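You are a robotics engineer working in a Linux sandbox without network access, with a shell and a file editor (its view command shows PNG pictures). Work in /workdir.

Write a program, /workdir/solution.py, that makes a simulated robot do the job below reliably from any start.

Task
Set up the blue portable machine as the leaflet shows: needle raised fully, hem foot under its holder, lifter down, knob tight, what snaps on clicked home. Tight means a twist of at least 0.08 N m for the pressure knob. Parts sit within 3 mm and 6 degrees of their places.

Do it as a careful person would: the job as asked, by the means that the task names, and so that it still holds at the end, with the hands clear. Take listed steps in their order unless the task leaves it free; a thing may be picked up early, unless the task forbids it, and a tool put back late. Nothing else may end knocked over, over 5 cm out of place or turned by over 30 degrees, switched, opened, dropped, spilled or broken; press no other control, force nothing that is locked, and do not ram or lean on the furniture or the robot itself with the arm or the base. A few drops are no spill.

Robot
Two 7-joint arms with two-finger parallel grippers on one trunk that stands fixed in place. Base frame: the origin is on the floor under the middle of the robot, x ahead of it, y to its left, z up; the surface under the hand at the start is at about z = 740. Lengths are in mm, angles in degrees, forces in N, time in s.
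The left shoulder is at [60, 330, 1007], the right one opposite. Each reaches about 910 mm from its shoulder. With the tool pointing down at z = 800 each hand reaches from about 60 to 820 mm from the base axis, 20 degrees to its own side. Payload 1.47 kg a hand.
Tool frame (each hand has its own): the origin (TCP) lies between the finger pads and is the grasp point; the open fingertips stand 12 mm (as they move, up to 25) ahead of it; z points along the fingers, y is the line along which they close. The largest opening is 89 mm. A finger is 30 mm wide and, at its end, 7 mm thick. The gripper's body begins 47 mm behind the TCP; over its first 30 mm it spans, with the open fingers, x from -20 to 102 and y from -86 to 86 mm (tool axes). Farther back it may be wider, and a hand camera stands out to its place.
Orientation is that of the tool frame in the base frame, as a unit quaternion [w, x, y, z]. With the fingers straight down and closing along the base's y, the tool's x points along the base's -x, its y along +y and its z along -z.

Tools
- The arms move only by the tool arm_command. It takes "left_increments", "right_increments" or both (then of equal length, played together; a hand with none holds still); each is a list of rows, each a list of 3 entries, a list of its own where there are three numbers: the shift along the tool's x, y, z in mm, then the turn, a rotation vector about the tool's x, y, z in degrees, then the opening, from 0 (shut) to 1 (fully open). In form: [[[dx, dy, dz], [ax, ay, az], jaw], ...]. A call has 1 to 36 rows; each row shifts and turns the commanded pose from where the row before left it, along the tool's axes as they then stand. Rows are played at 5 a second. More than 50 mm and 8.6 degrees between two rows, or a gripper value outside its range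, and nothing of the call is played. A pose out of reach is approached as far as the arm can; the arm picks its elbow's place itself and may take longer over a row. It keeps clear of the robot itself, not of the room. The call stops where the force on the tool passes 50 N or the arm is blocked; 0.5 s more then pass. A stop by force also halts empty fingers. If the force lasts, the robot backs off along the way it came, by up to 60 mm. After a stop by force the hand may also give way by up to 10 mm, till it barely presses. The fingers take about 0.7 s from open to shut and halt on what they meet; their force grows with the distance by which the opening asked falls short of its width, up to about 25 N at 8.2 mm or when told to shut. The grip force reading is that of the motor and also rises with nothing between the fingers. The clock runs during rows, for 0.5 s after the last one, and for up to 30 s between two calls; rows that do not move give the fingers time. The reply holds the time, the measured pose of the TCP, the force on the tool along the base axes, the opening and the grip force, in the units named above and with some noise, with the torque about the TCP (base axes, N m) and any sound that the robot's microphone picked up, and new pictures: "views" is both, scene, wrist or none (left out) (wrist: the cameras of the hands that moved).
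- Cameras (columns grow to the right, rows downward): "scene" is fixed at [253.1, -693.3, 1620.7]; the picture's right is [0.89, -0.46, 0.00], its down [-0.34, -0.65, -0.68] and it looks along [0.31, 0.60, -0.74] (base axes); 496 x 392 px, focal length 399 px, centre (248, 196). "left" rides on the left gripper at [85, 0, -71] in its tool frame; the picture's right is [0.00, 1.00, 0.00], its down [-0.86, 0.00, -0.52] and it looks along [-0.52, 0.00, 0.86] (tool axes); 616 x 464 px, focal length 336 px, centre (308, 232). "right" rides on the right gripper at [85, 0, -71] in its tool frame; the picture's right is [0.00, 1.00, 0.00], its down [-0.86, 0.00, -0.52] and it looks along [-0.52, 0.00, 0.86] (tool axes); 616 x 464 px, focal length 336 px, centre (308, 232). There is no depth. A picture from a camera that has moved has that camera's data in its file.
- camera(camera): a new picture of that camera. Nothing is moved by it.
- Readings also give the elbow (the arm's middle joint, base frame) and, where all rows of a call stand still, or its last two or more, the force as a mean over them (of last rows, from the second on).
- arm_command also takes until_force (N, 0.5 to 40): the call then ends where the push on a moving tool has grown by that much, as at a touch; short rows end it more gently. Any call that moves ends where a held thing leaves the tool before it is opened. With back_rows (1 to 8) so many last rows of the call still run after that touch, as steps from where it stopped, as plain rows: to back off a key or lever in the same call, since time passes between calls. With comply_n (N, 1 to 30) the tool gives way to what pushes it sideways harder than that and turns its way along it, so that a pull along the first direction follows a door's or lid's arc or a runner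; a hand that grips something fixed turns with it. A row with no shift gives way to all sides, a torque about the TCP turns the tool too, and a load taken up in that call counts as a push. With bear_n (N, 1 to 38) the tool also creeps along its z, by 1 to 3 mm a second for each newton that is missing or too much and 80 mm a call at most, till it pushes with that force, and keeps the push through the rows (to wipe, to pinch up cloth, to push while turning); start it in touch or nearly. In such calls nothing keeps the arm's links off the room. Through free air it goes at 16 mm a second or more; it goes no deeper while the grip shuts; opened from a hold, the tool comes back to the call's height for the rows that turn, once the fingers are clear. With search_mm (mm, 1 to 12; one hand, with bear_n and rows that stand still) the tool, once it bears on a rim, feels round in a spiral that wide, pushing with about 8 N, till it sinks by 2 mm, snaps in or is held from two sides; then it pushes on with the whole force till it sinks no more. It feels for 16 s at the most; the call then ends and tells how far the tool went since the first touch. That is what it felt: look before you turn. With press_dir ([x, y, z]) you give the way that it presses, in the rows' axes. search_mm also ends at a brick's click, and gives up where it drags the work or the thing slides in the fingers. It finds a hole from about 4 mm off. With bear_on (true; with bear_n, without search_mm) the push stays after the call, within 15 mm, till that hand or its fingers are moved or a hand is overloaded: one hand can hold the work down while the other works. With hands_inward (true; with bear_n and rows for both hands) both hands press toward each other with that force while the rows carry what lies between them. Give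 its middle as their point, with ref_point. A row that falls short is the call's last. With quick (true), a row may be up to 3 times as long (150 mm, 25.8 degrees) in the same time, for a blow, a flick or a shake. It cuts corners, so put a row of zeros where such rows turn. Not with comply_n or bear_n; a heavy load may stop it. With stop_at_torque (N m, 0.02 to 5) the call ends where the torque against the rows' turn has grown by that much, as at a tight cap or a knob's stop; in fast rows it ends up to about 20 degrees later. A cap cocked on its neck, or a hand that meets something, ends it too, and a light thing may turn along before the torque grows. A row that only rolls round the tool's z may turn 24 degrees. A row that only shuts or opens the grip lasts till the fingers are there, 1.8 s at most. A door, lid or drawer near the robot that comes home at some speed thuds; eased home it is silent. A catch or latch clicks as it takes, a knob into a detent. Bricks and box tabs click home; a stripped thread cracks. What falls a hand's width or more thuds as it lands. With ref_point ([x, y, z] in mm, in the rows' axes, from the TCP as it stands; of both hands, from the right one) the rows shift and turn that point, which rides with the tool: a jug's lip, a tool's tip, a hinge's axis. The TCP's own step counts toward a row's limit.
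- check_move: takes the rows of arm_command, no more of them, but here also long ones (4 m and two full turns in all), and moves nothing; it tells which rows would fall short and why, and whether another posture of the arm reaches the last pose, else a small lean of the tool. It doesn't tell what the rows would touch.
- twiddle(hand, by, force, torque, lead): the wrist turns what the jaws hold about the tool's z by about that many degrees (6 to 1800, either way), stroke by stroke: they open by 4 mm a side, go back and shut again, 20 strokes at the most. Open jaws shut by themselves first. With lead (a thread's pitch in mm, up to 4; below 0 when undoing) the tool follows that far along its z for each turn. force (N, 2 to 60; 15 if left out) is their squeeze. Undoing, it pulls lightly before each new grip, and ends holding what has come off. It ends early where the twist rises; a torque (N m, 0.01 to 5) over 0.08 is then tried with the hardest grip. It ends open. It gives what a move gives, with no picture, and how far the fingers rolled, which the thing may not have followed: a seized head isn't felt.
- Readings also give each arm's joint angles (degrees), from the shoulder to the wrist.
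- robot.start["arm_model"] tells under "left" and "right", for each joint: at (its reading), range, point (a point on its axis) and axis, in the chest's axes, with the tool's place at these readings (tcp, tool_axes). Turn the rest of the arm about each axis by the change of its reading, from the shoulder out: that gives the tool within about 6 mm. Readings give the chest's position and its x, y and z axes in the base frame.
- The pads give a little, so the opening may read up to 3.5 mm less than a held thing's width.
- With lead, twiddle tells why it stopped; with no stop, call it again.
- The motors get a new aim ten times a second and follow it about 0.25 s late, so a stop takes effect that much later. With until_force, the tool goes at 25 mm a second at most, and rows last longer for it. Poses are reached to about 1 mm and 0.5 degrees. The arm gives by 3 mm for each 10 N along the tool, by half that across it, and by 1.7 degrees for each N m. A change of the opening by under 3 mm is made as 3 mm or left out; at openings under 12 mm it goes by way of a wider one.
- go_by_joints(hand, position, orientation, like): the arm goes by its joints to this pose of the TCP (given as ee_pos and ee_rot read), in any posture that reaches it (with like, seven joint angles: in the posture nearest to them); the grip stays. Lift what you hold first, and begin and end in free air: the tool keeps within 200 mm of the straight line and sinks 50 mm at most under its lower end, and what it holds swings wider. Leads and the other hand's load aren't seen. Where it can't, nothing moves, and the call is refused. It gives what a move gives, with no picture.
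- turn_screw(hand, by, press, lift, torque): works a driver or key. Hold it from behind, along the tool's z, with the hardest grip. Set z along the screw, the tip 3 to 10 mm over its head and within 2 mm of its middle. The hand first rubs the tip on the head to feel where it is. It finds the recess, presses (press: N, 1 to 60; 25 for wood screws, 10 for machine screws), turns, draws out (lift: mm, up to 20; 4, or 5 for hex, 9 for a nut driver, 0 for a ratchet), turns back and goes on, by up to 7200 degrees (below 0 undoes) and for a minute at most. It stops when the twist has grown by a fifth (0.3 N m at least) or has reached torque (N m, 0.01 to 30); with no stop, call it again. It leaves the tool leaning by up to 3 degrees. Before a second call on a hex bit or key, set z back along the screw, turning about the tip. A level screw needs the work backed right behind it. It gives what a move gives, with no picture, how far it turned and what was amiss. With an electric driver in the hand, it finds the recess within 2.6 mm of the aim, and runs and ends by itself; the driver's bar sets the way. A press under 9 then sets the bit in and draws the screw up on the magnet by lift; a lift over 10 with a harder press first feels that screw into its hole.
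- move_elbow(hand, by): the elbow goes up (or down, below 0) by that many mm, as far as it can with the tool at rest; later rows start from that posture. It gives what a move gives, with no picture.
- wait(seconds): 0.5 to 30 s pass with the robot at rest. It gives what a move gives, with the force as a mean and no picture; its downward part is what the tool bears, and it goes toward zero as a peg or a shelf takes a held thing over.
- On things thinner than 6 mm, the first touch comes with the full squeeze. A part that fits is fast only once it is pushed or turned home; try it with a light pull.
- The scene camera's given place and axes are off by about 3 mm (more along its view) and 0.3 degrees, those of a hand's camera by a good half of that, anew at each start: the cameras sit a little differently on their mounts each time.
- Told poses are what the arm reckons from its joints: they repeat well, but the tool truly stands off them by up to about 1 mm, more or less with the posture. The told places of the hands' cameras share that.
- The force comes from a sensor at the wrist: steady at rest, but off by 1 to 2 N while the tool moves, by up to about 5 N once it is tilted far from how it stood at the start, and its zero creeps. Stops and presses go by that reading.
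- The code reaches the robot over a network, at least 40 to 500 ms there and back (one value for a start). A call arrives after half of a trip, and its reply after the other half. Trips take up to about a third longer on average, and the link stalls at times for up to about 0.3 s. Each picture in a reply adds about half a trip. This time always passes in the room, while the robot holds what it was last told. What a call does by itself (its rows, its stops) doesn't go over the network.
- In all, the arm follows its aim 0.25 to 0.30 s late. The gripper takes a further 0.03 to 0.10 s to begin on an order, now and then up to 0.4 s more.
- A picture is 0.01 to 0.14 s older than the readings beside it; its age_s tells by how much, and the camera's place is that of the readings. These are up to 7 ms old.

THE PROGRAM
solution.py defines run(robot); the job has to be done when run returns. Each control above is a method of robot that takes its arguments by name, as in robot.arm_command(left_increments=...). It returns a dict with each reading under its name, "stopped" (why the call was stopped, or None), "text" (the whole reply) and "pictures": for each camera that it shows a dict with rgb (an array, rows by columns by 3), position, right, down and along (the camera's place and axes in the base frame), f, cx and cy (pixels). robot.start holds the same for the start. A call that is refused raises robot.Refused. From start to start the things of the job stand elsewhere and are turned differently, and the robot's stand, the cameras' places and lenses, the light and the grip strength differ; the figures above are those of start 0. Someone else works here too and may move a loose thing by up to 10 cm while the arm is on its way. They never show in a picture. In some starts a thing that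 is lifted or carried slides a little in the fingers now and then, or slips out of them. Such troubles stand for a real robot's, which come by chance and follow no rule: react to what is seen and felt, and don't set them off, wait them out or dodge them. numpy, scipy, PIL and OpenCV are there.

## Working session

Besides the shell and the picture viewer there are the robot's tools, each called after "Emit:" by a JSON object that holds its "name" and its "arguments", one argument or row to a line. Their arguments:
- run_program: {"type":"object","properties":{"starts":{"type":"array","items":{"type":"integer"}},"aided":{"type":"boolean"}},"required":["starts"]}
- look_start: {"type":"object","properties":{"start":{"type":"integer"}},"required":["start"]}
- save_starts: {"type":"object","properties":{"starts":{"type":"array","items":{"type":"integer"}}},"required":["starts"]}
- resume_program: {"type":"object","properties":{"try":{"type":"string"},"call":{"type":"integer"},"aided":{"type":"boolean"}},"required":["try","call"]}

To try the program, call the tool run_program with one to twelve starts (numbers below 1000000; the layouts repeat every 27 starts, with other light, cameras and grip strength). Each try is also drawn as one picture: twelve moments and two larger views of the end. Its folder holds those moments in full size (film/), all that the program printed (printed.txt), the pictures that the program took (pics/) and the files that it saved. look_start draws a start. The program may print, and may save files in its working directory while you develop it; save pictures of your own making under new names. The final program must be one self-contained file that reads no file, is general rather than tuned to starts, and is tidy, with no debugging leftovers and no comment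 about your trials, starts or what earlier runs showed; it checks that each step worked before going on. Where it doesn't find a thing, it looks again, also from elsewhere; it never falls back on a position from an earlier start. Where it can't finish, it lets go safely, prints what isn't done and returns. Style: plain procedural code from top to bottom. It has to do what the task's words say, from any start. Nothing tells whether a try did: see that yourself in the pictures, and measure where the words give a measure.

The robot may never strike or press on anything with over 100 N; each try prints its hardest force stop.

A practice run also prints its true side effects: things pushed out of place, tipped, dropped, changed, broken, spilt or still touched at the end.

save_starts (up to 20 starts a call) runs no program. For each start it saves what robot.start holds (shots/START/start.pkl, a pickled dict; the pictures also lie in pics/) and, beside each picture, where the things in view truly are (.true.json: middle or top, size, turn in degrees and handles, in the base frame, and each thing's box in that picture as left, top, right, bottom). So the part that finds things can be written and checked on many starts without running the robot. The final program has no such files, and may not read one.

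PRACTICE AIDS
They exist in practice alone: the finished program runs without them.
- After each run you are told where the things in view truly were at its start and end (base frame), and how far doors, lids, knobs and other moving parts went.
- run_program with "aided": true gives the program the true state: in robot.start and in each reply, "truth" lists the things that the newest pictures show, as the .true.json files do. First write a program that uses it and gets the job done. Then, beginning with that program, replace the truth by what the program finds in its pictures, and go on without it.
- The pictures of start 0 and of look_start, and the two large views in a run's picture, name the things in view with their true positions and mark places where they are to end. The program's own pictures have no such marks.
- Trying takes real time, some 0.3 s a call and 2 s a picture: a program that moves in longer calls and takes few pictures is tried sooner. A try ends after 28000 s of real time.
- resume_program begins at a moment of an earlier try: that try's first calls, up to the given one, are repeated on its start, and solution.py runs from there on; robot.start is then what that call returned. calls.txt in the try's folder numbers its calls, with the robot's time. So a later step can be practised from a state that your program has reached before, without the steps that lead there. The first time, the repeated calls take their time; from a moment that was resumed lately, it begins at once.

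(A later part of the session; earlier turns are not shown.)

```bash
cd /workdir && cat src/g_parts.py src/h_find.py src/i_look.py
```

```text
# ---------------------------------------------------------------- what the parts look like
# Each part's frame lies on its underside, turned as the machine's frame when the part is in its place.
# edges: what shows from above; level: the height of the main ones; drums: (radius, from, to) of round bodies;
# patches: points on and around the part with the colours that they may have; size: half length, half width, height;
# stands: the heights over the table at which the part may stand in its tray.

COLOURS = dict(white=(0.07, -0.13, 0.65, 0.17, 0.17, 0.55), pale=(0.09, -0.15, 0.5, 0.17, 0.19, 0.6),
               grey=(0.05, -0.09, -0.25, 0.13, 0.15, 0.65), dark=(0.08, -0.14, -0.8, 0.22, 0.22, 0.9),
               dim=(0, -0.1, -1.2, 0.8, 0.8, 1.7), metal=(0.08, -0.12, 0.4, 0.25, 0.28, 1.1),
               green=(-0.6, -0.58, -0.5, 0.35, 0.3, 0.8), mint=(-0.36, -0.15, -0.3, 0.28, 0.15, 1.1),
               blue=(-0.27, 0.14, 0.0, 0.24, 0.16, 1.0), wood=(0.3, -0.41, -0.3, 0.16, 0.18, 1.0),
               red=(1.1, -0.1, -0.5, 0.6, 0.4, 1.3), yellow=(0.3, -1.3, -0.3, 0.3, 0.65, 1.3))


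def ring(r, z):
    return arc(vec(0, 0, z), r, int(12 + 2.4 * r))


def round_part(rims, drums, patches, tray, stands=(4,)):
    size = np.max(drums, 0)[[0, 0, 2]]
    patches = [(ring(r, z), colour) for r, z, colour in patches] + [(ring(size[0] + 6, 0), tray + ' wood')]
    return dict(edges=np.vstack([ring(*rim) for rim in rims]), level=rims[0][1], drums=drums, patches=patches,
                size=size, boxes=[(-r, r, -r, r, low, high) for r, low, high in drums], stands=stands, yaws=[0])


def flat_part(edges, level, patches, boxes, stands, yaws):
    return dict(edges=np.vstack(edges), level=level, drums=[], patches=patches,
                size=np.max(boxes, 0)[1::2], boxes=boxes, stands=stands, yaws=yaws)


RIB = -22.9
FOOT_OUTLINE = [(17.6, 7.2), (0, 7.3), (-5.2, 7), (-10.1, 5.5), (-12.5, 3.8), (-12.4, 0.4), (-17.6, 0.3), (-17.7, -3.7),
                (-11, -3.8), (-3.4, -4.5), (-1.2, -7.3), (17.6, -7.3)]
PARTS = {
    'case': round_part([(16.15, 13), (12.25, 13)], [(16.15, 0, 13)], [(14, 13, 'dark')], 'mint'),
    'bobbin': round_part([(10.3, 11.5), (2.85, 11.5)], [(10.3, 0, 11.5)], [(6.8, 11.5, 'white'), (0.6, 11.5, 'dim')], 'mint'),
    'knob': round_part([(11, 16), (12.85, 13.8)], [(12.85, 0, 13.8), (11, 0, 16)], [(8, 16, 'metal'), (1, 16, 'metal')], 'mint'),
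    'post': round_part([(7.9, 13), (2.55, 74.3)], [(7.9, 10, 13), (2.9, 0, 74)],
                       [(5.5, 13, 'pale'), (0.5, 45, 'pale'), (0.5, 70, 'pale')], 'grey', (7,)),
    'felt': round_part([(14.9, 5), (3.3, 5)], [(14.9, 0, 5)], [(10, 5, 'green')], 'grey', (12, 4)),
    'reel': round_part([(15, 42), (4.3, 42)], [(15, 0, 42)], [(12, 42, 'white'), (7, 42, 'white')], 'grey'),
    'cap': round_part([(15.6, 4), (6.9, 14), (3, 14)], [(15.6, 0, 4), (6.9, 0, 14)], [(12, 4, 'dark'), (5, 14, 'dark')], 'grey'),
    'foot': flat_part(
        [outline([(x, y, 1.2) for x, y in FOOT_OUTLINE], 1.2), line((19, -7, 2.6), (19, 7, 2.6), 12), rectangle(-3.2, -1.1, -4.2, 2.6, 1.2, 1)], 1.2,
        [(rectangle(2, 15, -4, 5, 2), 'metal'), (line((-5, -2, 2), (-15, -1.5, 2)), 'metal')]
        + [(line(a, b), 'mint wood') for a, b in (((-18, 12, 0), (22, 12, 0)), ((-18, -12, 0), (22, -12, 0)), ((24, -9, 2), (24, 9, 2)))],
        [(-18, 19, -7.5, 7.5, 0, 5)], (16, 4), range(0, 360, 8)),
    'cover': flat_part(
        [rectangle(-24.3, 24.3, -36.5, 36.5, z) for z in (3, 0)] + [rectangle(-12.6, 12.6, RIB - 2.6, RIB + 2.6, 12, 2)], 3,
        [(rectangle(-19, 19, -12, 31, 3), 'grey'), (rectangle(-20, 20, -33, -14, 3), 'grey')]
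        + [(side, 'mint wood') for side in np.array_split(rectangle(-30, 30, -42, 42, 2), 4)],
        [(-24.3, 24.3, -36.5, 36.5, 0, 3), (-12.6, 12.6, RIB - 2.6, RIB + 2.6, 3, 12)], (0,), range(0, 180, 6)),
    'extension': flat_part(
        [line((-64.4, -28.3, 49.3), (64.4, -28.3, 49.3), 36), line((-45.4, 28.3, 49.3), (45.4, 28.3, 49.3), 26)]
        + [line((x, -28.3, 49.3), (x, 9.3, 49.3), 12) for x in (-64.4, 64.4)]
        + [arc(vec(x, 9.3, 49.3), 19, 9, a, a + 90) for x, a in ((45.4, 0), (-45.4, 90))], 49.3,
        [(rectangle(-55, 55, -20, 18, 50, 8), 'white'), (rectangle(-30, 30, -5, 5, 50, 8), 'white'),
         (rectangle(-80, 80, -44, 44, 25, 8), 'mint wood')],
        [(-65, 65, -28.5, 28.5, 0, 50)], (0,), range(0, 180, 4)),
}
ROUND = [kind for kind in PARTS if PARTS[kind]['drums']]


# ---------------------------------------------------------------- finding things

def likeness(tones, colours):
    """How well tones (red and blue over green, and brightness, as logarithms) match any of the named colours, 0 to 1."""
    ranges = [np.reshape(COLOURS[colour], (2, 3)) for colour in colours.split()]
    return np.max([np.exp(-np.sum(((tones - middle) / spread) ** 4, -1)) for middle, spread in ranges], 0)


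def coloured(pic, points, colour):
    """The share of those points in view that have the colour."""
    seen = shows(pic, points)
    return np.sum(likeness(sample(pic['tone'], project(pic, points)), colour) * seen) / max(seen.sum(), 0.3 * len(seen))


def colour_match(pic, shape, T):
    return np.prod([min(1.0, 0.1 + 1.4 * coloured(pic, at(T, p[:, :3]), colour)) for p, colour in shape['patches']])


def in_sight(points, eye, shape):
    """Which points the round bodies of a part do not hide from the eye; all in the part's frame."""
    sight, seen = eye - points, np.ones(len(points), bool)
    for r, low, high in shape['drums']:
        for z in np.linspace(low, high, 4 + int(high - low) // 3):
            s = (z - points[:, 2]) / sight[:, 2]
            seen &= (s < 1e-3) | (np.linalg.norm(points[:, :2] + s[:, None] * sight[:, :2], axis=1) > r + 0.2)
    return seen


def edges_seen(shape, T, pic):
    """The edges of a thing at pose T that the thing itself does not hide from the camera."""
    model, eye = shape['edges'], at(inv(T), pic['T'][:3, 3])
    p = model[:, :3]
    seen = in_sight(p, eye, shape)
    if not p[:, 2].all():
        wall = np.sum(np.cross(model[:, 3:], Z) * (eye - p), 1) > 0
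        seen = np.where(p[:, 2] == 0, wall, ~wall | (p[:, 2] != shape['level']))
    return model[seen]


def fit_part(pics, shape, T, spread, reaches=(4, 2.5, 1.5)):
    """The pose near T that fits the pictures, and how well; spread is in the part's axes, mm and degrees."""
    models = [edges_seen(shape, T, pic) for pic in pics]
    x, share = fit_edges(pics, lambda x: [placed(T @ nudge(x), m) for m in models], spread, reaches)
    return T @ nudge(x), share


def spots(pic, edges, z, yaws, centre, half):
    """The level poses (at height z, within half of centre) at which most of these edges lie on the picture's."""
    cell = max(0.5, np.linalg.norm(vec(*centre[:2], z) - pic['T'][:3, 3]) / pic['f'], np.abs(edges[:, :2]).max() / 45)
    n = int(np.linalg.norm(edges[:, :2], axis=1).max() / cell) + 3
    k = np.arange(-int(half / cell) - n, int(half / cell) + n + 1) * cell
    grid = np.stack(np.broadcast_arrays(centre[0] + k[:, None], centre[1] + k[None, :], z), -1)
    image = np.log(cv2.GaussianBlur(sample(pic['soft'], project(pic, grid)), (0, 0), 0.8) + 20)
    gx, gy = np.gradient(image, axis=(0, 1))
    weight = cv2.erode(shows(pic, grid).astype(np.uint8), np.ones((3, 3), np.uint8)) / (np.sum(gx ** 2 + gy ** 2, -1) + 0.004)
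    field = [(f * weight).astype(np.float32) for f in (np.sum(gy ** 2 - gx ** 2, -1), -2 * np.sum(gx * gy, -1))]
    best, turned = np.full(weight.shape, -1.0), np.zeros(weight.shape)
    for yaw in yaws:
        e = placed(flat(0, 0, 0, yaw), edges)
        kernels = np.zeros((2, 2 * n + 1, 2 * n + 1), np.float32)
        i, j = (np.round(e[:, :2] / cell).astype(int) + n).T
        for kernel, value in zip(kernels, (e[:, 3] ** 2 - e[:, 4] ** 2, 2 * e[:, 3] * e[:, 4])):
            np.add.at(kernel, (i, j), value / len(e))
        score = sum(cv2.filter2D(f, -1, kernel, borderType=cv2.BORDER_CONSTANT) for f, kernel in zip(field, kernels))
        turned[score > best] = yaw
        best = np.maximum(best, score)
    i, j = np.nonzero((best >= cv2.dilate(best, np.ones((7, 7), np.uint8))) & (best > 0.12))
    return [flat(*grid[i[m], j[m]], turned[i[m], j[m]]) for m in np.argsort(-best[i, j])[:80]]


def flips(kind):
    return (0, 180) if kind in ('cover', 'extension') else (0,)


def candidates(pic, kind, centre, half):
    """Where a part of this kind may stand in the picture, as pairs of score and pose."""
    shape, out = PARTS[kind], []
    main = shape['edges'][np.abs(shape['edges'][:, 2] - shape['level']) < 1.9]
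    lean = 8 if kind == 'cover' else 0.1
    places = spots(pic, main, TABLE + shape['stands'][0] + shape['level'], shape['yaws'], centre, half)
    places = [P @ flat(0, 0, -shape['level'], yaw) for P in places for yaw in flips(kind)]
    for T in [T for T in places if colour_match(pic, shape, T) > 0.2][:8]:
        T, share = fit_part([pic], shape, T, (3, 3, 5, lean, lean, 0.01 if kind in ROUND else 5), (5, 3, 2, 1.5))
        support = edge_support(pic, placed(T, edges_seen(shape, T, pic)))
        out.append((np.sqrt(support * share) * colour_match(pic, shape, T) * (0.8 if kind == 'knob' else 1), T))
    return out


def radius(kind):
    return PARTS[kind]['size'][:2].max()


def apart(A, B):
    return np.linalg.norm(A[:2, 3] - B[:2, 3])


def thread(pic, kind, T):
    """How red and how yellow the side of a bobbin or reel is, where it faces the camera."""
    r, _, height = PARTS[kind]['size']
    toward = np.degrees(np.arctan2(*(pic['T'][:2, 3] - T[:2, 3])[::-1]))
    points = np.vstack([arc(T[:3, 3] + k * height * Z, r - 1.2, 9, toward - 45, toward + 45)[:, :3] for k in (0.15, 0.3, 0.45)])
    return {colour: coloured(pic, points, colour) for colour in ('red', 'yellow')}


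def masked(pic, T, boxes):
    """The picture with these boxes, given in the frame T, masked."""
    pic = dict(pic, hidden=pic['hidden'].copy())
    for box in boxes:
        corners = at(T, corners_of(*box))
        edges = np.linspace(corners[:, None], corners[None], 30).reshape(-1, 3)
        front = edges[at(inv(pic['T']), edges)[:, 2] > 15]
        if len(front):
            veil(pic, front)
    return pic


def in_the_open(pic):
    """The picture with the machine and the leaflet masked."""
    return masked(masked(pic, S['machine'], BODY), S['machine'] @ LEAFLET[0], LEAFLET[1:])


def notice(pic, kinds, centre, half):
    """Bring the list of loose things up to date with the round ones and these kinds around the centre; gives those seen."""
    pic, kinds, found, kept = in_the_open(pic), sorted({*kinds, *ROUND}), [], []
    seen = [(score, kind, T) for kind in kinds for score, T in candidates(pic, kind, centre, half)]
    for score, kind, T in sorted(seen, key=lambda c: -c[0]):
        if score > 0.42 and all(apart(T, t['T']) > 0.7 * max(radius(kind), radius(t['kind'])) for t in found):
            found.append(dict(kind=kind, T=T, score=score, checked=False, **thread(pic, kind, T)))
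    for old in S['things']:
        same = [t for t in found if t['kind'] == old['kind'] and apart(t['T'], old['T']) < 12]
        for t in same:
            t.update(red=max(t['red'], old['red']), yellow=max(t['yellow'], old['yellow']), checked=old['checked'])
        near = np.linalg.norm(old['T'][:3, 3] - pic['T'][:3, 3]) < 260 and np.abs(old['T'][:2, 3] - centre[:2]).max() < half
        gone = near and old['kind'] in kinds and shows(pic, at(old['T'], PARTS[old['kind']]['edges'][:, :3])).mean() > 0.8
        if not same and not gone:
            kept.append(old)
    S['things'] = found + kept
    for t in found:
        spot = vec(*t['T'][:2, 3], TABLE)
        if coloured(pic, spot + ring(radius(t['kind']) + 8, 0)[:, :3], 'wood') < 0.3 and all(np.linalg.norm(spot - p) > 30 for p in S['trays']):
            S['trays'].append(spot)
    return found


def seen_at(pic, shape, T, z):
    """The level pose at height z that looks like T in the picture."""
    top = on_level(pic, project(pic, at(T, shape['level'] * Z)), z + shape['level'])
    return flat(*top[:2], z, yaw_of(T))


def locate(pics, kind, T):
    """The exact pose of a loose part near T, from pictures taken close by, and how well it fits."""
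    shape, pics = PARTS[kind], [in_the_open(pic) for pic in pics]
    twist = 0.01 if kind in ROUND else 4
    if kind == 'cover':
        level = [seen_at(pics[0], shape, T, TABLE + z) for z in (0, 6, 12)]
        guesses = level + [level[1] @ nudge(vec(0, 0, 2, a, b, 0)) for a, b in ((12, 0), (-12, 0), (0, 16), (0, -16))]
        fits = [fit_part(pics, shape, G @ flat(0, 0, 0, yaw), (4, 4, 6, 10, 10, 4), (8, 5, 3, 1.5)) for G in guesses for yaw in (0, 180)]
        T, share = max(fits, key=lambda fit: fit[1])
        if T[2, 2] < np.cos(np.radians(3)) or T[2, 3] > TABLE + 3:
            return T, share
    T, share = fit_part(pics, shape, flat(*T[:3, 3], yaw_of(T)), (3, 3, 5, 0.01, 0.01, twist), (7, 4, 2.5, 1.5))
    around = arc(vec(*T[:2, 3], TABLE), radius(kind) + 8, 40)[:, :3]
    on_table = max(coloured(pic, around, 'wood') for pic in pics) > 0.7
    z = TABLE + min([0] if on_table else shape['stands'], key=lambda z: abs(TABLE + z - T[2, 3]))
    if abs(z - T[2, 3]) > 6 and len(pics) > 1:
        return T, share
    return fit_part(pics, shape, seen_at(pics[-1], shape, T, z), (3, 3, 0.01, 0.01, 0.01, twist))


def machine_in(pic):
    """The middle of the largest blue patch, and the machine's pose if its top shows whole; None for what is not seen."""
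    mask = cv2.morphologyEx((likeness(pic['tone'], 'blue') > 0.4).astype(np.uint8), cv2.MORPH_OPEN, np.ones((5, 5), np.uint8))
    count, labels, stats, _ = cv2.connectedComponentsWithStats(mask)
    large = [k for k in range(1, count) if stats[k, 4] > 1500]
    if not large:
        return None, None
    points = on_level(pic, np.argwhere(np.isin(labels, large))[::7, ::-1], TABLE + TOP)[:, :2]
    (x, y), (a, b), yaw = cv2.minAreaRect(points.astype(np.float32))
    if not 255 < max(a, b) < 330:
        return vec(x, y), None
    M = flat(x, y, TABLE, (yaw + 90 * (a > b) + 90) % 180 - 90) @ flat(min(a, b) / 2 - 92.3, 108, 0)
    edges = np.vstack([TOP_LINES, STUD_EDGES, WINDER_EDGES, *SOCKET_EDGES.values()])
    guesses = [M @ flat(dx, dy, 0, dyaw) for dx in range(-9, 10, 3) for dy in range(-15, 16, 3) for dyaw in (-2, 0, 2)]
    M = guesses[np.argmax(edge_support(pic, np.array([placed(G, edges) for G in guesses]), 2.0))]
    x, share = fit_edges([pic], lambda x: [placed(M @ flat(*x), edges)], (4, 4, 0.01, 2), (6, 4, 2.5, 1.5))
    return points.mean(0), M @ flat(*x) if share > 0.45 else None


# ---------------------------------------------------------------- looking around

AROUND = [(-40, 270, 340), (0, -390, 340), (-190, -20, 340), (200, 0, 470), (200, -260, 470),
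          (-210, 270, 340), (-210, -320, 340), (60, 400, 340), (130, -480, 340), (-120, -560, 340)]


def bearing(hand, point):
    return np.degrees(np.arctan2(*(point - SHOULDER[hand])[1::-1]))


def ahead(T):
    """The level direction in which a leaning tool points."""
    return unit((T[:3, 0] + T[:3, 2]) * (1, 1, 0))


def view_pose(target, distance, R):
    """The tool's pose, with these axes, at which its camera looks at the target from that distance."""
    camera = pose(R=R) @ MOUNT
    return pose(target - camera[:3, 2] * distance - camera[:3, 3], R)


def look_at(target, distance, leans=(31, 40), hands=HANDS):
    options = [dict(hand=hand, way=[view_pose(target, distance + more, aim(heading, lean))], width=WIDEST,
                    cost=0.5 * abs(heading) + more + 3 * abs(lean - leans[0]) + 0.1 * np.linalg.norm(target - SHOULDER[hand]))
               for hand in hands for lean in leans for heading in range(-75, 76, 15) for more in (0, 70)]
    return look(begin_at(options, 'a place to look from')['hand'])


def calibrate(hand):
    for shift in (0 * X, -50 * X, 60 * Z, 80 * X):
        go(hand, shifted(here(hand), shift))
        pic = look(hand)
        mount = mount_error(pic)
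        if mount is not None:
            S[hand].update(mount=mount, cast=colour_cast(pic))
            return
    raise Trouble('the %s camera does not show its own fingers clearly' % hand)


def begin(robot):
    S.update(robot=robot, clicks=0, machine=None, things=[], trays=[], fitted=[], placed=[])
    for hand in HANDS:
        S[hand] = dict(jaw=WIDEST, held=None, way=None, mount=np.zeros(6), cast=np.zeros(3))
    note(robot.start)
    for hand in HANDS:
        S[hand]['rest'] = S[hand]['joints']
    for hand in HANDS:
        rest = pose((440, 0.95 * SHOULDER[hand][1], 1130), aim(0, 31))
        S[hand]['home'] = S[hand]['rest'] = best_posture(hand, [rest], obstacles())[0]
        park(hand)
        calibrate(hand)
        park(hand)


def find_machine():
    """Look down on the table till the machine's top shows whole; gives that picture."""
    for y in (30, 250, -250):
        target = vec(590, y, TABLE)
        for distance in (500, 540, 470):
            pic = look_at(target, distance)
            middle, M = machine_in(pic)
            if M is not None:
                S['machine'] = M
                return pic
            if middle is None:
                break
            target = vec(middle[0] - 30, middle[1], TABLE)
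    raise Trouble('the blue machine is not to be seen')


def survey(x, y, distance):
    """Look for loose things around a point of the machine's frame."""
    target = at(S['machine'], (x, y, 0))
    try:
        notice(look_at(target, distance, (40, 31, 48) if x > 150 else (31, 40)), PARTS, target, 230)
    except Trouble as trouble:
        print('A view is left out:', trouble)


def thread_of(thing):
    return max(('red', 'yellow'), key=thing.get) if max(thing['red'], thing['yellow']) > 0.15 else None


def seek(step):
    """The known things that may be the step's part; looks around the machine, and at thread from the side, till there is one."""
    views = AROUND + [(x + 40, y + 50, distance - 60) for x, y, distance in AROUND]
    while True:
        things = [thing for thing in S['things'] if thing['kind'] == step['kind']]
        fitting = [thing for thing in things if thread_of(thing) == step.get('thread', thread_of(thing))]
        unsure = [thing for thing in things if not (thread_of(thing) or thing['checked'])]
        if fitting:
            return fitting
        if unsure:
            unsure[0]['checked'] = True
            notice(look_at(unsure[0]['T'][:3, 3], 200, (62, 0)), [], unsure[0]['T'][:3, 3], 130)
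        elif views:
            survey(*views.pop(0))
        else:
            raise Trouble('the %s is not to be seen' % step['name'])


def find_marks(pic, centre):
    """Correct the machine's pose by what the picture shows of it around a point of its frame."""
    M = flat(*S['machine'][:2, 3], TABLE, yaw_of(S['machine']))
    eye, marks = at(inv(M), pic['T'][:3, 3]), MARKS
    for kind, T in S['fitted']:
        if kind == 'cover':
            marks = marks[np.any(np.abs(marks[:, :2]) > (25, 37), 1) | (marks[:, 2] > TOP - 1)]
        marks = marks[in_sight(at(inv(T), marks[:, :3]), at(inv(T), eye), PARTS[kind])]
        marks = np.vstack([marks, placed(T, edges_seen(PARTS[kind], M @ T, pic))])
    marks = marks[np.all(np.abs(marks[:, :3] - centre) < (75, 75, 90), 1)]
    if centre[2] < TOP - 20:
        pic = masked(pic, M, BODY[:1])
        marks = marks[(marks[:, 2] > 25) | (centre[1] > 45)]

    def model(x):
        return placed(M @ pose(centre) @ flat(*x) @ pose(-centre), marks)

    grid = [vec(x, y, 0, 0) for x in np.arange(-6, 6.1, 0.75) for y in np.arange(-6, 6.1, 0.75)]
    support = edge_support(pic, np.array([model(x) for x in grid])) - 0.006 * np.linalg.norm(grid, axis=1)
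    x, share = fit_edges([pic], lambda x: [model(x)], (3, 3, 0.6, 0.4), (3, 2, 1.5), grid[np.argmax(support)])
    if share < 0.4:
        raise Moved('the machine does not show where it stood')
    S['machine'] = M @ pose(centre) @ flat(*x) @ pose(-centre)
    return x, share
```

```bash
cd /workdir && cat src/j_grip.py src/k_place.py src/l_controls.py src/m_job.py
```

```text
# ---------------------------------------------------------------- taking things up

def corner_at(point, R, width):
    """The tool's pose, with these axes, that has the lower corners of the fingers on both sides of a point."""
    return pose(point - R @ vec(-15, 0, tip_depth(width)), R)


def hold(width, height, lean, x=0.0, y=0.0, yaw=0, skews=(0,), cost=0):
    """A grip in a part's frame, with the fingers' lower corner at this height on both sides of (x, y).

    The jaws may come askew by the given angles, and turn the part as they shut."""
    corner = vec(-0.5 - 15 * max(0, 1 - lean / 25), 0, height)
    G = flat(x, y, 0, yaw) @ corner_at(corner, aim(0, lean), width)
    return dict(G=G, width=width, height=height, centre=vec(x, y, 0), skews=skews, cost=cost)


def grip_way(kind, P, grip):
    """The poses from which a part at P is looked at, looked at again and gripped."""
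    T, height = P @ grip['G'], PARTS[kind]['size'][2]
    above = shifted(T, (height - grip['height'] + 12) * Z)
    first = view_pose(P[:3, 3] + height * Z - 20 * ahead(T), 160 + radius(kind), T[:3, :3])
    return [shifted(first, max(0, above[2, 3] + 10 - first[2, 3]) * Z), above, T]


def grip_options(thing, hand, grip, cost):
    kind, P, options = thing['kind'], thing['T'], []
    straight = bearing(hand, P[:3, 3]) - yaw_of(P)
    for skew in straight + np.arange(-105, 106, 15) if kind in ROUND else grip['skews']:
        first, above, T = grip_way(kind, swung(P, at(P, grip['centre']), Z, skew), grip)
        awkward = 0.4 * abs(skew - straight) if kind in ROUND else 3 * abs(skew)
        width = min(WIDEST, grip['width'] + 12 + (kind not in ROUND) * 0.5 * abs(skew))
        for start, more in ((first, 0), (shifted(above, 45 * Z), 120)):
            options.append(dict(hand=hand, way=[start, above, T], width=width, cost=cost + grip['cost'] + awkward + more,
                                thing=thing, grip=grip, skew=skew))
    return options


def holding(hand):
    held = S[hand]['held']
    if held and not held['width'] - 4.5 < S[hand]['width'] < held['width'] + 4:
        S[hand]['held'] = None
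    return bool(S[hand]['held'])


def take(step, plan):
    """From the plan's first pose, look at the thing, grip it and lift it."""
    hand, thing, grip, kind = plan['hand'], plan['thing'], plan['grip'], step['kind']
    jaws(hand, WIDEST)
    first = look(hand)
    seen = [t for t in notice(first, [kind], thing['T'][:3, 3], 130) if t['kind'] == kind and apart(t['T'], thing['T']) < 12]
    if not seen:
        S['things'] = [t for t in S['things'] if t is not thing]
        raise Trouble('the %s is not where it was seen' % step['name'])
    if thread_of(seen[0]) != step.get('thread', thread_of(seen[0])):
        raise Trouble('this %s has other thread' % kind)
    P = seen[0]['T'] = locate([first], kind, seen[0]['T'])[0]
    if kind in ROUND:
        P = flat(*P[:3, 3], yaw_of(thing['T']))
    elif abs(wrap(yaw_of(P) - yaw_of(thing['T']))) > 12 or P[:3, 2] @ thing['T'][:3, 2] < 0.99:
        raise Trouble('the %s lies otherwise than it seemed' % step['name'])
    S[hand]['jaw'] = plan['width']
    go(hand, grip_way(kind, swung(P, at(P, grip['centre']), Z, plan['skew']), grip)[1], rest=2)
    Q, share = locate([first, look(hand)], kind, P)
    if share < 0.5 or apart(P, Q) > 3:
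        raise Trouble('the %s does not stay where it was seen' % step['name'])
    Q = swung(Q, at(Q, grip['centre']), Z, plan['skew'])
    T = shifted(Q @ grip['G'], max(0, TABLE + 1 - Q[2, 3] - grip['height']) * Z)
    above = shifted(T, (here(hand)[2, 3] - T[2, 3]) * Z)
    go(hand, above)
    if feel(hand, T, 6, step=5) and here(hand)[2, 3] > T[2, 3] + 2:
        go(hand, above)
        raise Trouble('the fingers met something on their way to the %s' % step['name'])
    if kind == 'foot' and feel(hand, shifted(T, -3 * Z), 3, step=1.5):
        T = shifted(T, (here(hand)[2, 3] + grip['height'] - T[2, 3]) * Z)
    settle(hand, T)
    jaws(hand, 0)
    S[hand]['held'] = dict(kind=kind, G=inv(Q) @ here(hand), width=grip['width'], grip=grip, thing=seen[0])
    if not holding(hand):
        jaws(hand, plan['width'])
        go(hand, above)
        raise Trouble('the jaws did not shut on the %s' % step['name'])
    S['things'] = [t for t in S['things'] if t is not seen[0]]
    lift(hand, 20, step=5)
    lift(hand, 25)


def measure_held(hand, pic):
    """Find how the part truly sits in the fingers; gives the picture with the part masked."""
    if not holding(hand):
        raise Trouble('the part has left the fingers')
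    held = S[hand]['held']
    shape, P = PARTS[held['kind']], pic['tool'] @ inv(held['G'])
    edges = np.vstack([ring(2.85, 74), arc(13 * Z, 7.9, 90)]) if held['kind'] == 'post' else shape['edges']
    x, y, _ = at(inv(held['G']), edges[:, :3]).T
    shape = dict(shape, edges=edges[shows(pic, at(P, edges[:, :3])) | (x > 17) | (np.abs(y) < S[hand]['width'] / 2 - 0.7)])
    bare, twist = dict(pic, hidden=0 * pic['hidden']), 0.01 if held['kind'] in ROUND else 1.5
    Q, share = fit_part([bare], shape, P, (1.5, 0.8, 0.8, 0.4, 0.4, twist), (5, 3, 2, 1.5))
    if share < 0.5:
        guesses = [P @ nudge(vec(x, 0, z, 0, tilt, 0)) for x in range(-8, 9) for z in range(-12, 7, 3) for tilt in range(-16, 17, 4)]
        edges = edges_seen(shape, P, bare)
        P = guesses[np.argmax(edge_support(bare, np.array([placed(G, edges) for G in guesses])))]
        wide = fit_part([bare], shape, P, (1.5, 0.8, 2, 1, 3, twist))
        Q, share = wide if wide[1] > max(0.55, share + 0.2) else (Q, share)
    if share < 0.3:
        raise Trouble('the part does not show between the fingers as it should')
    held['G'] = inv(Q) @ pic['tool']
    return masked(pic, Q, shape['boxes'])


def let_go(hand, rise):
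    jaws(hand, S[hand]['held']['width'] + 7)
    S[hand]['held'] = None
    lift(hand, rise, step=8)


def bare_spots(pic, reach):
    """Places in front of the machine where the picture shows nothing but table within reach."""
    pic = in_the_open(pic)
    disc = np.vstack([ring(r, 0)[:, :3] for r in np.arange(5, reach + 1, 8)])
    spots = [at(S['machine'], (x, y, 0)) for x in range(-100, -260, -30) for y in range(-240, 280, 40)]
    return [p for p in spots if shows(pic, p + disc).mean() > 0.9 and coloured(pic, p + disc, 'wood') > 0.8
            and np.mean(likeness(sample(pic['tone'], project(pic, p + disc)), 'wood')[shows(pic, p + disc)] < 0.2) < 0.01]


def set_down(hand, regrips=()):
    """Put the held part on the bare table, so that it can be taken with one of the regrips (hand and grip) if any are given."""
    held = S[hand]['held']
    kind, options = held['kind'], []
    lean = np.degrees(np.arccos(-held['G'][2, 2]))

    def askew(arm, T):
        return abs(wrap(np.degrees(np.arctan2(*ahead(T)[1::-1])) - bearing(arm, T[:3, 3])))

    def test(option):
        thing = dict(kind=kind, T=option['P'])
        plan = choose([o for arm, grip in regrips for o in grip_options(thing, arm, grip, 0)])
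        return not regrips or (plan is not None and plan['cost'] < 250)

    for y in (30, -150, 200):
        pic = look_at(at(S['machine'], (-170 - 3 * (lean - 31), y, 0)), 380, (lean,), (hand,))
        for spot in bare_spots(measure_held(hand, pic), radius(kind) + 22):
            for P in [flat(*spot, yaw) for yaw in range(0, 360, 20)]:
                T = P @ held['G']
                costs = [askew(arm, P @ grip['G']) * (kind not in ROUND) + 0.3 * abs(np.linalg.norm((spot - SHOULDER[arm])[:2]) - 520)
                         for arm, grip in regrips]
                if askew(hand, T) < 110 or lean < 20:
                    options.append(dict(hand=hand, way=[shifted(T, 40 * Z), T], width=held['width'] + 7, cost=1.5 * min(costs, default=0), P=P, test=test))
        if choose(options):
            break
    plan = begin_at(options, 'a bare place on the table')
    measure_held(hand, look(hand))
    T = plan['P'] @ held['G']
    go(hand, shifted(T, 8 * Z))
    feel(hand, shifted(T, -3 * Z), 4)
    P = here(hand) @ inv(held['G'])
    let_go(hand, PARTS[kind]['size'][2] + 15)
    S['things'].append({**held['thing'], 'T': flat(*P[:2, 3], TABLE, yaw_of(P))})


def fetch(step):
    """Take the step's part in a grip with which it can be put in place, by way of the table if need be; gives the hand."""
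    onward = {}
    for hand in HANDS:
        for k, grip in enumerate(step['holds']):
            plan = choose(seat_options(step, hand, grip), False)
            onward[hand, k] = 0.5 * plan['cost'] if plan else None
    final = [(hand, step['holds'][k]) for (hand, k), cost in onward.items() if cost is not None]
    for _ in range(4):
        for hand in filter(holding, HANDS):
            if any(hand == arm and S[hand]['held']['grip'] is grip for arm, grip in final):
                return hand
            set_down(hand, final)
        options = []
        for thing in seek(step):
            doubt = 150 * max(0, 0.8 - thing['score'])
            for (hand, k), cost in onward.items():
                options += grip_options(thing, hand, step['holds'][k], doubt + (400 if cost is None else cost))
            for hand in HANDS:
                for grip in step['other_holds']:
                    options += grip_options(thing, hand, grip, doubt + 400)
        take(step, begin_at(options, 'the ' + step['name']))
    raise Trouble('the %s cannot be gripped as it has to be' % step['name'])
# ---------------------------------------------------------------- putting parts in place

def seat_way(step, T):
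    """The poses from which the tool looks at a seat, stands over it, and is at it."""
    above = shifted(T, step['rise'] * Z)
    return [shifted(above, step['up'] * Z - step['back'] * ahead(T)), above, T]


def seat_options(step, hand, grip):
    seat, options = S['machine'] @ step['seat'] @ flat(0, step['slide'], 0), []
    straight = bearing(hand, seat[:3, 3]) - yaw_of(seat)
    for yaw in straight + np.arange(-60, 61, 10) if step['free'] else [0]:
        T = seat @ flat(0, 0, 0, yaw) @ grip['G']
        way = seat_way(step, T) + [swung(T, seat[:3, 3], Z, a) for a in step['swings']]
        options.append(dict(hand=hand, way=way, width=grip['width'] + 7, yaw=yaw, cost=0.4 * abs(yaw - straight) * step['free']))
    return options


def line_up(hand, step):
    """Bring the held part near its seat and measure both in one picture; gives the part's pose when it is there."""
    plan = begin_at(seat_options(step, hand, S[hand]['held']), 'the place of the ' + step['name'], False)
    find_marks(measure_held(hand, look(hand)), step['seat'][:3, 3])
    step.update(plan=plan, held=S[hand]['held'], clicks=S['clicks'])
    return S['machine'] @ step['seat'] @ flat(0, step['slide'], 0, plan['yaw'])


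def height_over(hand, P):
    """How high the held part is over the pose P."""
    return (here(hand) @ inv(S[hand]['held']['G']))[2, 3] - P[2, 3]


def push_home(hand, T, direction, force):
    """Push along a direction with this force, going no farther beyond T than the arm gives under it."""
    feel(hand, shifted(here(hand), ((T[:3, 3] - here(hand)[:3, 3]) @ direction + 3 + 0.5 * force) * direction), force, step=1.5)


def put_on(hand, step):
    """Lower the held part to its seat, feeling for the way in if it lands on a rim; push it home and leave it there."""
    P, held = line_up(hand, step), S[hand]['held']
    go(hand, shifted(P @ held['G'], step['rise'] * Z), rest=1)
    measure_held(hand, look(hand))
    T = P @ held['G']
    go(hand, shifted(T, (step['entry'] + 3) * Z), step=8, rest=1)
    settle(hand, shifted(T, (step['entry'] + 3) * Z))
    S['placed'] = [(step['kind'], step['seat'] @ flat(0, step['slide'], 0))]
    for tries_left in (2, 1, 0):
        feel(hand, shifted(here(hand), (-step['past'] - height_over(hand, P)) * Z), 6)
        if height_over(hand, P) < step['stuck']:
            break
        if not tries_left:
            raise Trouble('the %s does not go in' % step['name'])
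        feel_round(hand)
    if step['push']:
        push_home(hand, T, -Z, step['push'])
    let_go(hand, step['rise'] - height_over(hand, P))
    go(hand, seat_way(step, T)[0])


def inspect(step):
    """Look at a part that was left at its seat; gives the hand that did, and the part's pose in the seat's frame."""
    hand, kind = step['plan']['hand'], step['kind']
    options = [o for o in seat_options(step, hand, step['held']) if abs(o['yaw'] - step['plan']['yaw']) < 6]
    begin_at(options, 'the place of the ' + step['name'], False)
    seat = S['machine'] @ step['seat']
    if S[hand]['jaw'] < step['held']['width']:
        jaws(hand, WIDEST)
    pic = masked(look(hand), S['machine'], BODY[:int(seat[2, 3] < TABLE + 100)])
    spread = (1, 1.5, 2, 1, 1, 0.01 if kind in ROUND else 3)
    guesses = {(0, 0), (0, step['stuck'] / 2), (0, step['stuck']), (step['slide'] / 2, 0), (step['slide'], 0)}
    fits = [fit_part([pic], PARTS[kind], seat @ flat(0, y, z), spread, (6, 4, 2.5, 1.5)) for y, z in guesses]
    Q, share = max(fits, key=lambda fit: fit[1] - 0.02 * abs(fit[0][2, 3] - seat[2, 3]))
    if share < 0.4:
        S['placed'] = []
        raise Trouble('the %s does not show in its place' % step['name'])
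    S['placed'] = [(kind, inv(S['machine']) @ Q)]
    return hand, inv(seat) @ Q


def note_fitted(step, D):
    """Accept a part whose pose in its seat's frame is D, if that is near enough."""
    if np.linalg.norm(D[:2, 3]) > 2.5 or abs(D[2, 3]) > 3.5 or (step['kind'] not in ROUND and abs(yaw_of(D)) > 5):
        raise Trouble('the %s is not quite in its place' % step['name'])
    S['fitted'].append((step['kind'], step['seat'] @ flat(D[0, 3], D[1, 3], 0)))
    S['placed'] = []


def press_on(hand, step, force):
    """Press with the fingertips on the part at its seat."""
    gap, height = step['press']
    way = seat_way(step, corner_at(at(S['machine'] @ step['seat'], (0, 0, height - 1)), here(hand)[:3, :3], gap))
    S[hand]['jaw'], S[hand]['way'] = gap, way
    go(hand, way[0], way[1], step=12)
    feel(hand, way[2], 5, step=5)
    push_home(hand, way[2], -Z, force)
    go(hand, way[1], step=8)
    S[hand]['jaw'] = step['held']['width'] + 7
    go(hand, seat_way(step, S['machine'] @ step['seat'] @ flat(0, 0, 0, step['plan']['yaw']) @ step['held']['G'])[0])


def see_home(step):
    """Check a part at its seat, and press on it if it stands high or has not clicked as it should."""
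    hand, D = inspect(step)
    for force in (28, 36):
        silent = step['snaps'] and S['clicks'] == step['clicks']
        if step['press'] and (silent or D[2, 3] > 3) and np.linalg.norm(D[:2, 3]) < 4:
            press_on(hand, step, force if step['snaps'] else 10)
            hand, D = inspect(step)
    if step['snaps'] and S['clicks'] == step['clicks']:
        raise Trouble('the %s does not click' % step['name'])
    note_fitted(step, D)


def wrench(hand):
    """Force and torque on the tool, in its own axes."""
    return np.array([S[hand]['force'], S[hand]['torque']]) @ here(hand)[:3, :3]


def twist_on(hand, centre, idle):
    """The twist about the upright through centre that resists a clockwise turn; idle is the wrench of the open hand."""
    force, torque = (wrench(hand) - idle) @ here(hand)[:3, :3].T
    return (torque + np.cross(here(hand)[:3, 3] - centre, force) / 1000)[2]


def tighten(step):
    """Turn the knob on its stud, stroke by stroke, till two strokes in a row find it tight."""
    hand, D = inspect(step)
    half, width, grip = step['swings'][0], step['held']['width'], step['held']['grip']
    P = S['machine'] @ step['seat'] @ flat(0, 0, 0, step['plan']['yaw'])
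    middle, centre, high = P @ grip['G'], P[:3, 3], np.clip(D[2, 3], 2, 8)
    way, angle, tight = seat_way(step, middle), 0, 0

    def arc_to(end):
        return [shifted(swung(middle, centre, Z, a), high * Z) for a in np.linspace(angle, end, int(abs(end - angle) / 8) + 2)[1:]]

    S[hand]['jaw'] = width + 8
    go(hand, way[1], step=12)
    if feel(hand, shifted(middle, high * Z), 6):
        raise Trouble('the fingers met something on their way to the knob')
    for _ in range(45):
        go(hand, *arc_to(half), degrees=8.5, rest=2)
        angle, idle = half, wrench(hand)
        if abs(jaws(hand, 0) - width) > 4:
            raise Trouble('the knob is not between the fingers')
        held_back = glide(hand, *arc_to(-half), degrees=8.5, stop_at_torque=0.13)['stopped']
        for _ in range(5 if held_back else 0):
            glide(hand, swung(here(hand), centre, Z, -2), rest=3)
            if twist_on(hand, centre, idle) > 0.15:
                break
        tight = tight + 1 if held_back and twist_on(hand, centre, idle) > 0.12 else 0
        angle = wrap(yaw_of(here(hand) @ inv(middle)))
        high = max(2, high - (half - angle) / 450)
        jaws(hand, width + 8)
        if tight == 2:
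            break
    lift(hand, step['rise'] - high, step=8)
    go(hand, way[1], way[0])
    if tight < 2:
        raise Trouble('the knob does not get tight')
    note_fitted(step, inspect(step)[1])


def hold_down(hand):
    """Bear on the machine's top with the shut fingers, and stay there."""
    top = at(S['machine'], (56, -65, TOP))
    ways = [[corner_at(top + up * Z, aim(heading, lean), 0) for up in (50, 0)] for heading in (0, 25, 50) for lean in (10, 25, 40)]
    way = begin_at([dict(hand=hand, way=way, width=0, cost=0) for way in ways], "the machine's top", False)['way']
    jaws(hand, 0)
    if not feel(hand, shifted(way[1], -5 * Z), 6, step=5):
        raise Moved("the machine's top is not under the fingers")
    play(hand, [np.zeros(6)] * 8, bear_n=25, bear_on=True, press_dir=(-Z @ here(hand)[:3, :3]).tolist())
    S[hand]['rest'] = S[hand]['joints']


def push_along(step):
    """Push the extension along its rail with the side of the left fingers till it clicks, the right hand holding the machine."""
    _, D = inspect(step)
    if S['clicks'] == step['clicks'] or D[1, 3] > 2.5:
        M, options = S['machine'], []
        side, left = at(M @ step['seat'], (10, 28.5, 16)), M[:3, 1]
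        for lean in (0, 15, 30):
            for tilt in (20, 30, 40):
                T = shifted(corner_at(side, M[:3, :3] @ turn(X, -tilt) @ aim(0, lean), 0), 8 * left)
                clear = shifted(T, (max(0, D[1, 3]) + 12) * left)
                options.append(dict(hand='left', way=[shifted(clear, 70 * Z), clear], T=T, width=0, cost=lean + abs(tilt - 30)))
        hold_down('right')
        plan = begin_at(options, 'the side of the extension', False)
        jaws('left', 0)
        go('left', plan['way'][1], step=12)
        feel('left', plan['T'], 5)
        push_home('left', plan['T'], -left, 36)
        go('left', *plan['way'][::-1], step=12)
        back_out('right')
        _, D = inspect(step)
    if S['clicks'] == step['clicks']:
        raise Moved('the extension does not click')
    note_fitted(step, D)


def slip_under(hand, step):
    """Slide the foot, toe to the front and heel a little raised, along the needle plate till it is under its holder."""
    P = line_up(hand, step)
    forward = S['machine'][:3, 0]
    way = S[hand]['way'] = [here(hand), shifted(P @ S[hand]['held']['G'], 7 * Z - 32 * forward)]
    go(hand, way[1], rest=1)
    find_marks(measure_held(hand, look(hand)), step['seat'][:3, 3])
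    T = S['machine'] @ step['seat'] @ pose(2.5 * Z, turn(Y, -5)) @ S[hand]['held']['G']
    go(hand, shifted(T, -12 * forward), step=8, rest=1)
    settle(hand, shifted(T, -12 * forward))
    feel(hand, T, 3, step=1.5)
    if (T[:3, 3] - here(hand)[:3, 3]) @ forward > 2:
        raise Trouble('the foot meets something on its way under the holder')
    S['placed'] = [('foot', step['seat'])]
    feel(hand, shifted(here(hand), -1.5 * Z), 3, step=1.5)
    jaws(hand, S[hand]['held']['width'] + 4)
    S[hand]['held'] = None
    go(hand, shifted(T, 2 * Z - 3 * forward), shifted(T, 3 * Z - 15 * forward), way[1], step=5)
    go(hand, way[0])




# ---------------------------------------------------------------- the wheel and the lifter

def mark_angle(pic):
    """The angle of the wheel's red mark, from the back over the top, in degrees."""
    angles = np.arange(0, 360.0, 1.0)
    rays = np.c_[np.cos(np.radians(angles)), 0 * angles, np.sin(np.radians(angles))]
    points = at(S['machine'], WHEEL + rays[:, None] * np.arange(13, 25, 1.0)[:, None])
    redness = np.mean(np.clip(sample(pic['tone'], project(pic, points))[..., 0] - 0.3, 0, 0.6) * shows(pic, points), 1)
    if redness.max() < 0.1:
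        raise Trouble('the red mark of the wheel does not show')
    offsets = wrap(angles - angles[redness.argmax()])
    return angles[redness.argmax()] + np.average(offsets, weights=redness * (np.abs(offsets) < 15))


def wheel_pose(lean, back=0):
    """The tool's pose with its fingers around the wheel and its camera before the wheel's face."""
    R = S['machine'][:3, :3] @ aim(0, lean, -90)
    return pose(at(S['machine'], WHEEL) - R[:, 2] * (13 + back), R)


def raise_needle():
    """Turn the wheel stroke by stroke, its top toward the front, till its red mark is on top."""
    hand, stroke = 'right', 35
    options = [dict(hand=hand, way=[wheel_pose(lean, 55), wheel_pose(lean), wheel_pose(lean + stroke)], width=WIDEST, cost=0, lean=lean)
               for lean in range(-10, 66, 5)]
    first = lean = begin_at(options, 'the wheel', False)['lean']
    jaws(hand, WIDEST)
    find_marks(look(hand), WINDER)
    go(hand, wheel_pose(lean), step=10, rest=1)

    def roll_to(end):
        go(hand, *[wheel_pose(a) for a in np.linspace(lean, end, int(abs(end - lean) / 5) + 2)[1:]], rest=1)
        return end

    for _ in range(10):
        todo = (90 - mark_angle(look(hand)) + 90) % 360 - 90
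        if abs(todo) < 3:
            break
        if not first - 8 < lean + todo < first + stroke + 4:
            lean = roll_to(first if todo > 0 else first + stroke)
        if not 50 < jaws(hand, 0) < 62:
            jaws(hand, WIDEST)
            break
        lean = roll_to(np.clip(lean + todo, first - 8, first + stroke + 4))
        jaws(hand, WIDEST)
    go(hand, wheel_pose(lean, 55), step=10)
    if abs(todo) >= 3:
        raise Trouble('the red mark of the wheel does not come to the top')


def paddle_at(angle):
    """The pose, in the room, of the lifter when it is turned down by this angle."""
    return S['machine'] @ pose(LIFTER, turn(Y, -angle))


def lifter_angle(pic):
    points = np.array([(x, y, 3.5) for x in np.arange(-78, -57, 3) for y in np.arange(-8, 9, 4)])
    angles = np.arange(-10, 71, 2)
    red = np.array([coloured(pic, at(paddle_at(a), points), 'red') for a in angles])
    if red.max() < 0.4:
        raise Trouble('the lifter does not show')
    return angles[red > red.max() - 0.1].mean()


def lower_lifter():
    """Press the lifter's paddle down along its arc with the shut fingers."""
    options = []
    for hand in HANDS:
        for lean in (84, 88, 92):
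            way = [corner_at(at(paddle_at(a), (-60, 0, 3)), S['machine'][:3, :3] @ aim(0, lean), 0) for a in (-8, 20, 48)]
            options.append(dict(hand=hand, way=[shifted(way[0], -70 * ahead(way[0]))] + way, width=0, cost=abs(lean - 88)))
    plan = begin_at(options, 'the lifter', False)
    hand, R = plan['hand'], plan['way'][0][:3, :3]
    jaws(hand, WIDEST)
    if lifter_angle(look(hand)) > 43:
        return
    jaws(hand, 0)
    go(hand, plan['way'][1], step=10)
    for angle in range(0, 49, 8):
        if feel(hand, corner_at(at(paddle_at(angle), (-60, 0, 3)), R, 0), 15):
            break
    go(hand, shifted(here(hand), 4 * Z - 6 * ahead(here(hand))), shifted(here(hand), 10 * Z - 40 * ahead(here(hand))), plan['way'][0], step=10)
    jaws(hand, WIDEST)
    if lifter_angle(look(hand)) <= 43:
        raise Trouble('the lifter does not stay down')
# ---------------------------------------------------------------- the job

TRIES = 6


def part_step(name, kind, seat, holds, entry, **more):
    """One part of the leaflet.

    seat: its place in the machine's frame; entry: how high over that it first meets the machine;
    stuck: from what height on it has not found its way in; past: how far beyond the seat the fingers may aim;
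    rise, up, back: where the tool waits over the seat and looks from; push: the force that it gets while still held;
    press: the opening and the height at which fingertips can press on it."""
    step = dict(name=name, kind=kind, seat=flat(*seat), holds=holds, other_holds=[], entry=entry, stuck=3.5, past=2.5,
                rise=entry + 12, up=8, back=48, slide=0, free=seat[2] > TOP, swings=(), snaps=False, push=0, press=None,
                place=put_on, finish=see_home)
    return {**step, **more}


def part_steps():
    """The parts in the leaflet's order."""
    def holds(width, height, *leans):
        return [hold(width, height, lean, cost=25 * k) for k, lean in enumerate(leans)]

    def on_post(side, z):
        return (*SOCKETS[side][:2], z)

    cover_holds = [hold(width, 3.8, lean, 0, RIB, yaw, (0, -15, 15, -30, 30), cost=abs(lean - 25))
                   for width, yaw in ((5.2, 0), (5.2, 180), (25.2, 90), (25.2, -90)) for lean in (10, 25, 38, 52)]
    extension_holds = {yaw: [hold(57, 26, lean, x, 0, yaw, (0, -10, 10), cost=abs(x) + abs(lean - 25))
                             for lean in (0, 25, 40, 55) for x in (0, -20, 20)] for yaw in (0, 180)}
    foot_holds = [hold(11, 1, lean, 7, 0, yaw) for yaw in (0, 180) for lean in (25, 45)]
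    return [
        part_step('bobbin case', 'case', (0, 0, 38.5), holds(32.5, 7.5, 52), 6, rise=32, press=(24, 13)),
        part_step('wound bobbin', 'bobbin', (0, 0, 42.2), holds(20.8, 6.5, 52), 9.5, rise=28, stuck=7, past=-3.8, thread='red'),
        part_step('hook cover', 'cover', (0, 0, 58.5), [hold(5.2, 3.8, 52, 1, RIB)], 4, other_holds=cover_holds,
                  back=62, stuck=2.8, snaps=True, press=(0, 3)),
        part_step('bed extension', 'extension', (33, 71.5, 12), extension_holds[0], 7, other_holds=extension_holds[180],
                  rise=25, slide=17, back=70, up=35, finish=push_along),
        part_step('empty bobbin', 'bobbin', WINDER, holds(20.8, 1.2, 40, 52, 64), 17.5,
                  stuck=6, snaps=True, push=25, press=(8, 11.5), thread=None),
        part_step('pressure knob', 'knob', STUD, holds(26, 3, 27, 38), 15, stuck=10, swings=(45, -45), finish=tighten),
        *[part_step(side + ' spool post', 'post', on_post(side, 238.5), holds(6, 14, 42, 54), 8.5,
                    stuck=5.5, snaps=True, push=24, press=(8, 13)) for side in HANDS],
        *[part_step(side + ' felt', 'felt', on_post(side, 251.5), holds(29.5, -1.5, 40, 52), 62, press=(10, 5)) for side in HANDS],
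        *[part_step(colour + ' reel', 'reel', on_post(side, 256.5), holds(30, 14, 40, 52), 57, press=(10, 42), thread=colour)
          for side, colour in zip(HANDS, ('red', 'yellow'))],
        *[part_step(side + ' spool cap', 'cap', on_post(side, 298.5), holds(14, 4.5, 40, 52), 15,
                    stuck=11, snaps=True, push=18, press=(16, 4)) for side in HANDS],
        part_step('hem foot', 'foot', (47, 0.5, BED), [hold(11, 1, lean, 2, cost=5 * abs(lean - 69)) for lean in (69, 67)], 0,
                  other_holds=foot_holds, rise=2, back=60, up=22, place=slip_under),
    ]


def fit(step):
    """Bring a part to its seat, unless it was last seen there, and make it fast."""
    if not S['placed'] or any(map(holding, HANDS)):
        S['placed'] = []
        step['place'](fetch(step), step)
    step['finish'](step)


def persist(action, *what):
    """Do something, trying again after trouble."""
    moved = False
    for tries_left in range(TRIES - 1, -1, -1):
        try:
            if moved:
                find_machine()
                moved = False
            return action(*what)
        except Trouble as trouble:
            for hand in HANDS:
                holding(hand)
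                back_out(hand)
            if not tries_left:
                raise
            print('Trying again:', trouble)
            moved = moved or isinstance(trouble, Moved)


def run(robot):
    steps = part_steps()
    try:
        begin(robot)
        notice(find_machine(), PARTS, S['machine'][:3, 3], 450)
        for view in AROUND[2::-1]:
            survey(*view)
        for step in steps[:-1]:
            persist(fit, step)
        persist(raise_needle)
        persist(fit, steps[-1])
        persist(lower_lifter)
    except Trouble as trouble:
        print('Not done:', trouble)
    for hand in HANDS:
        park(hand)
```

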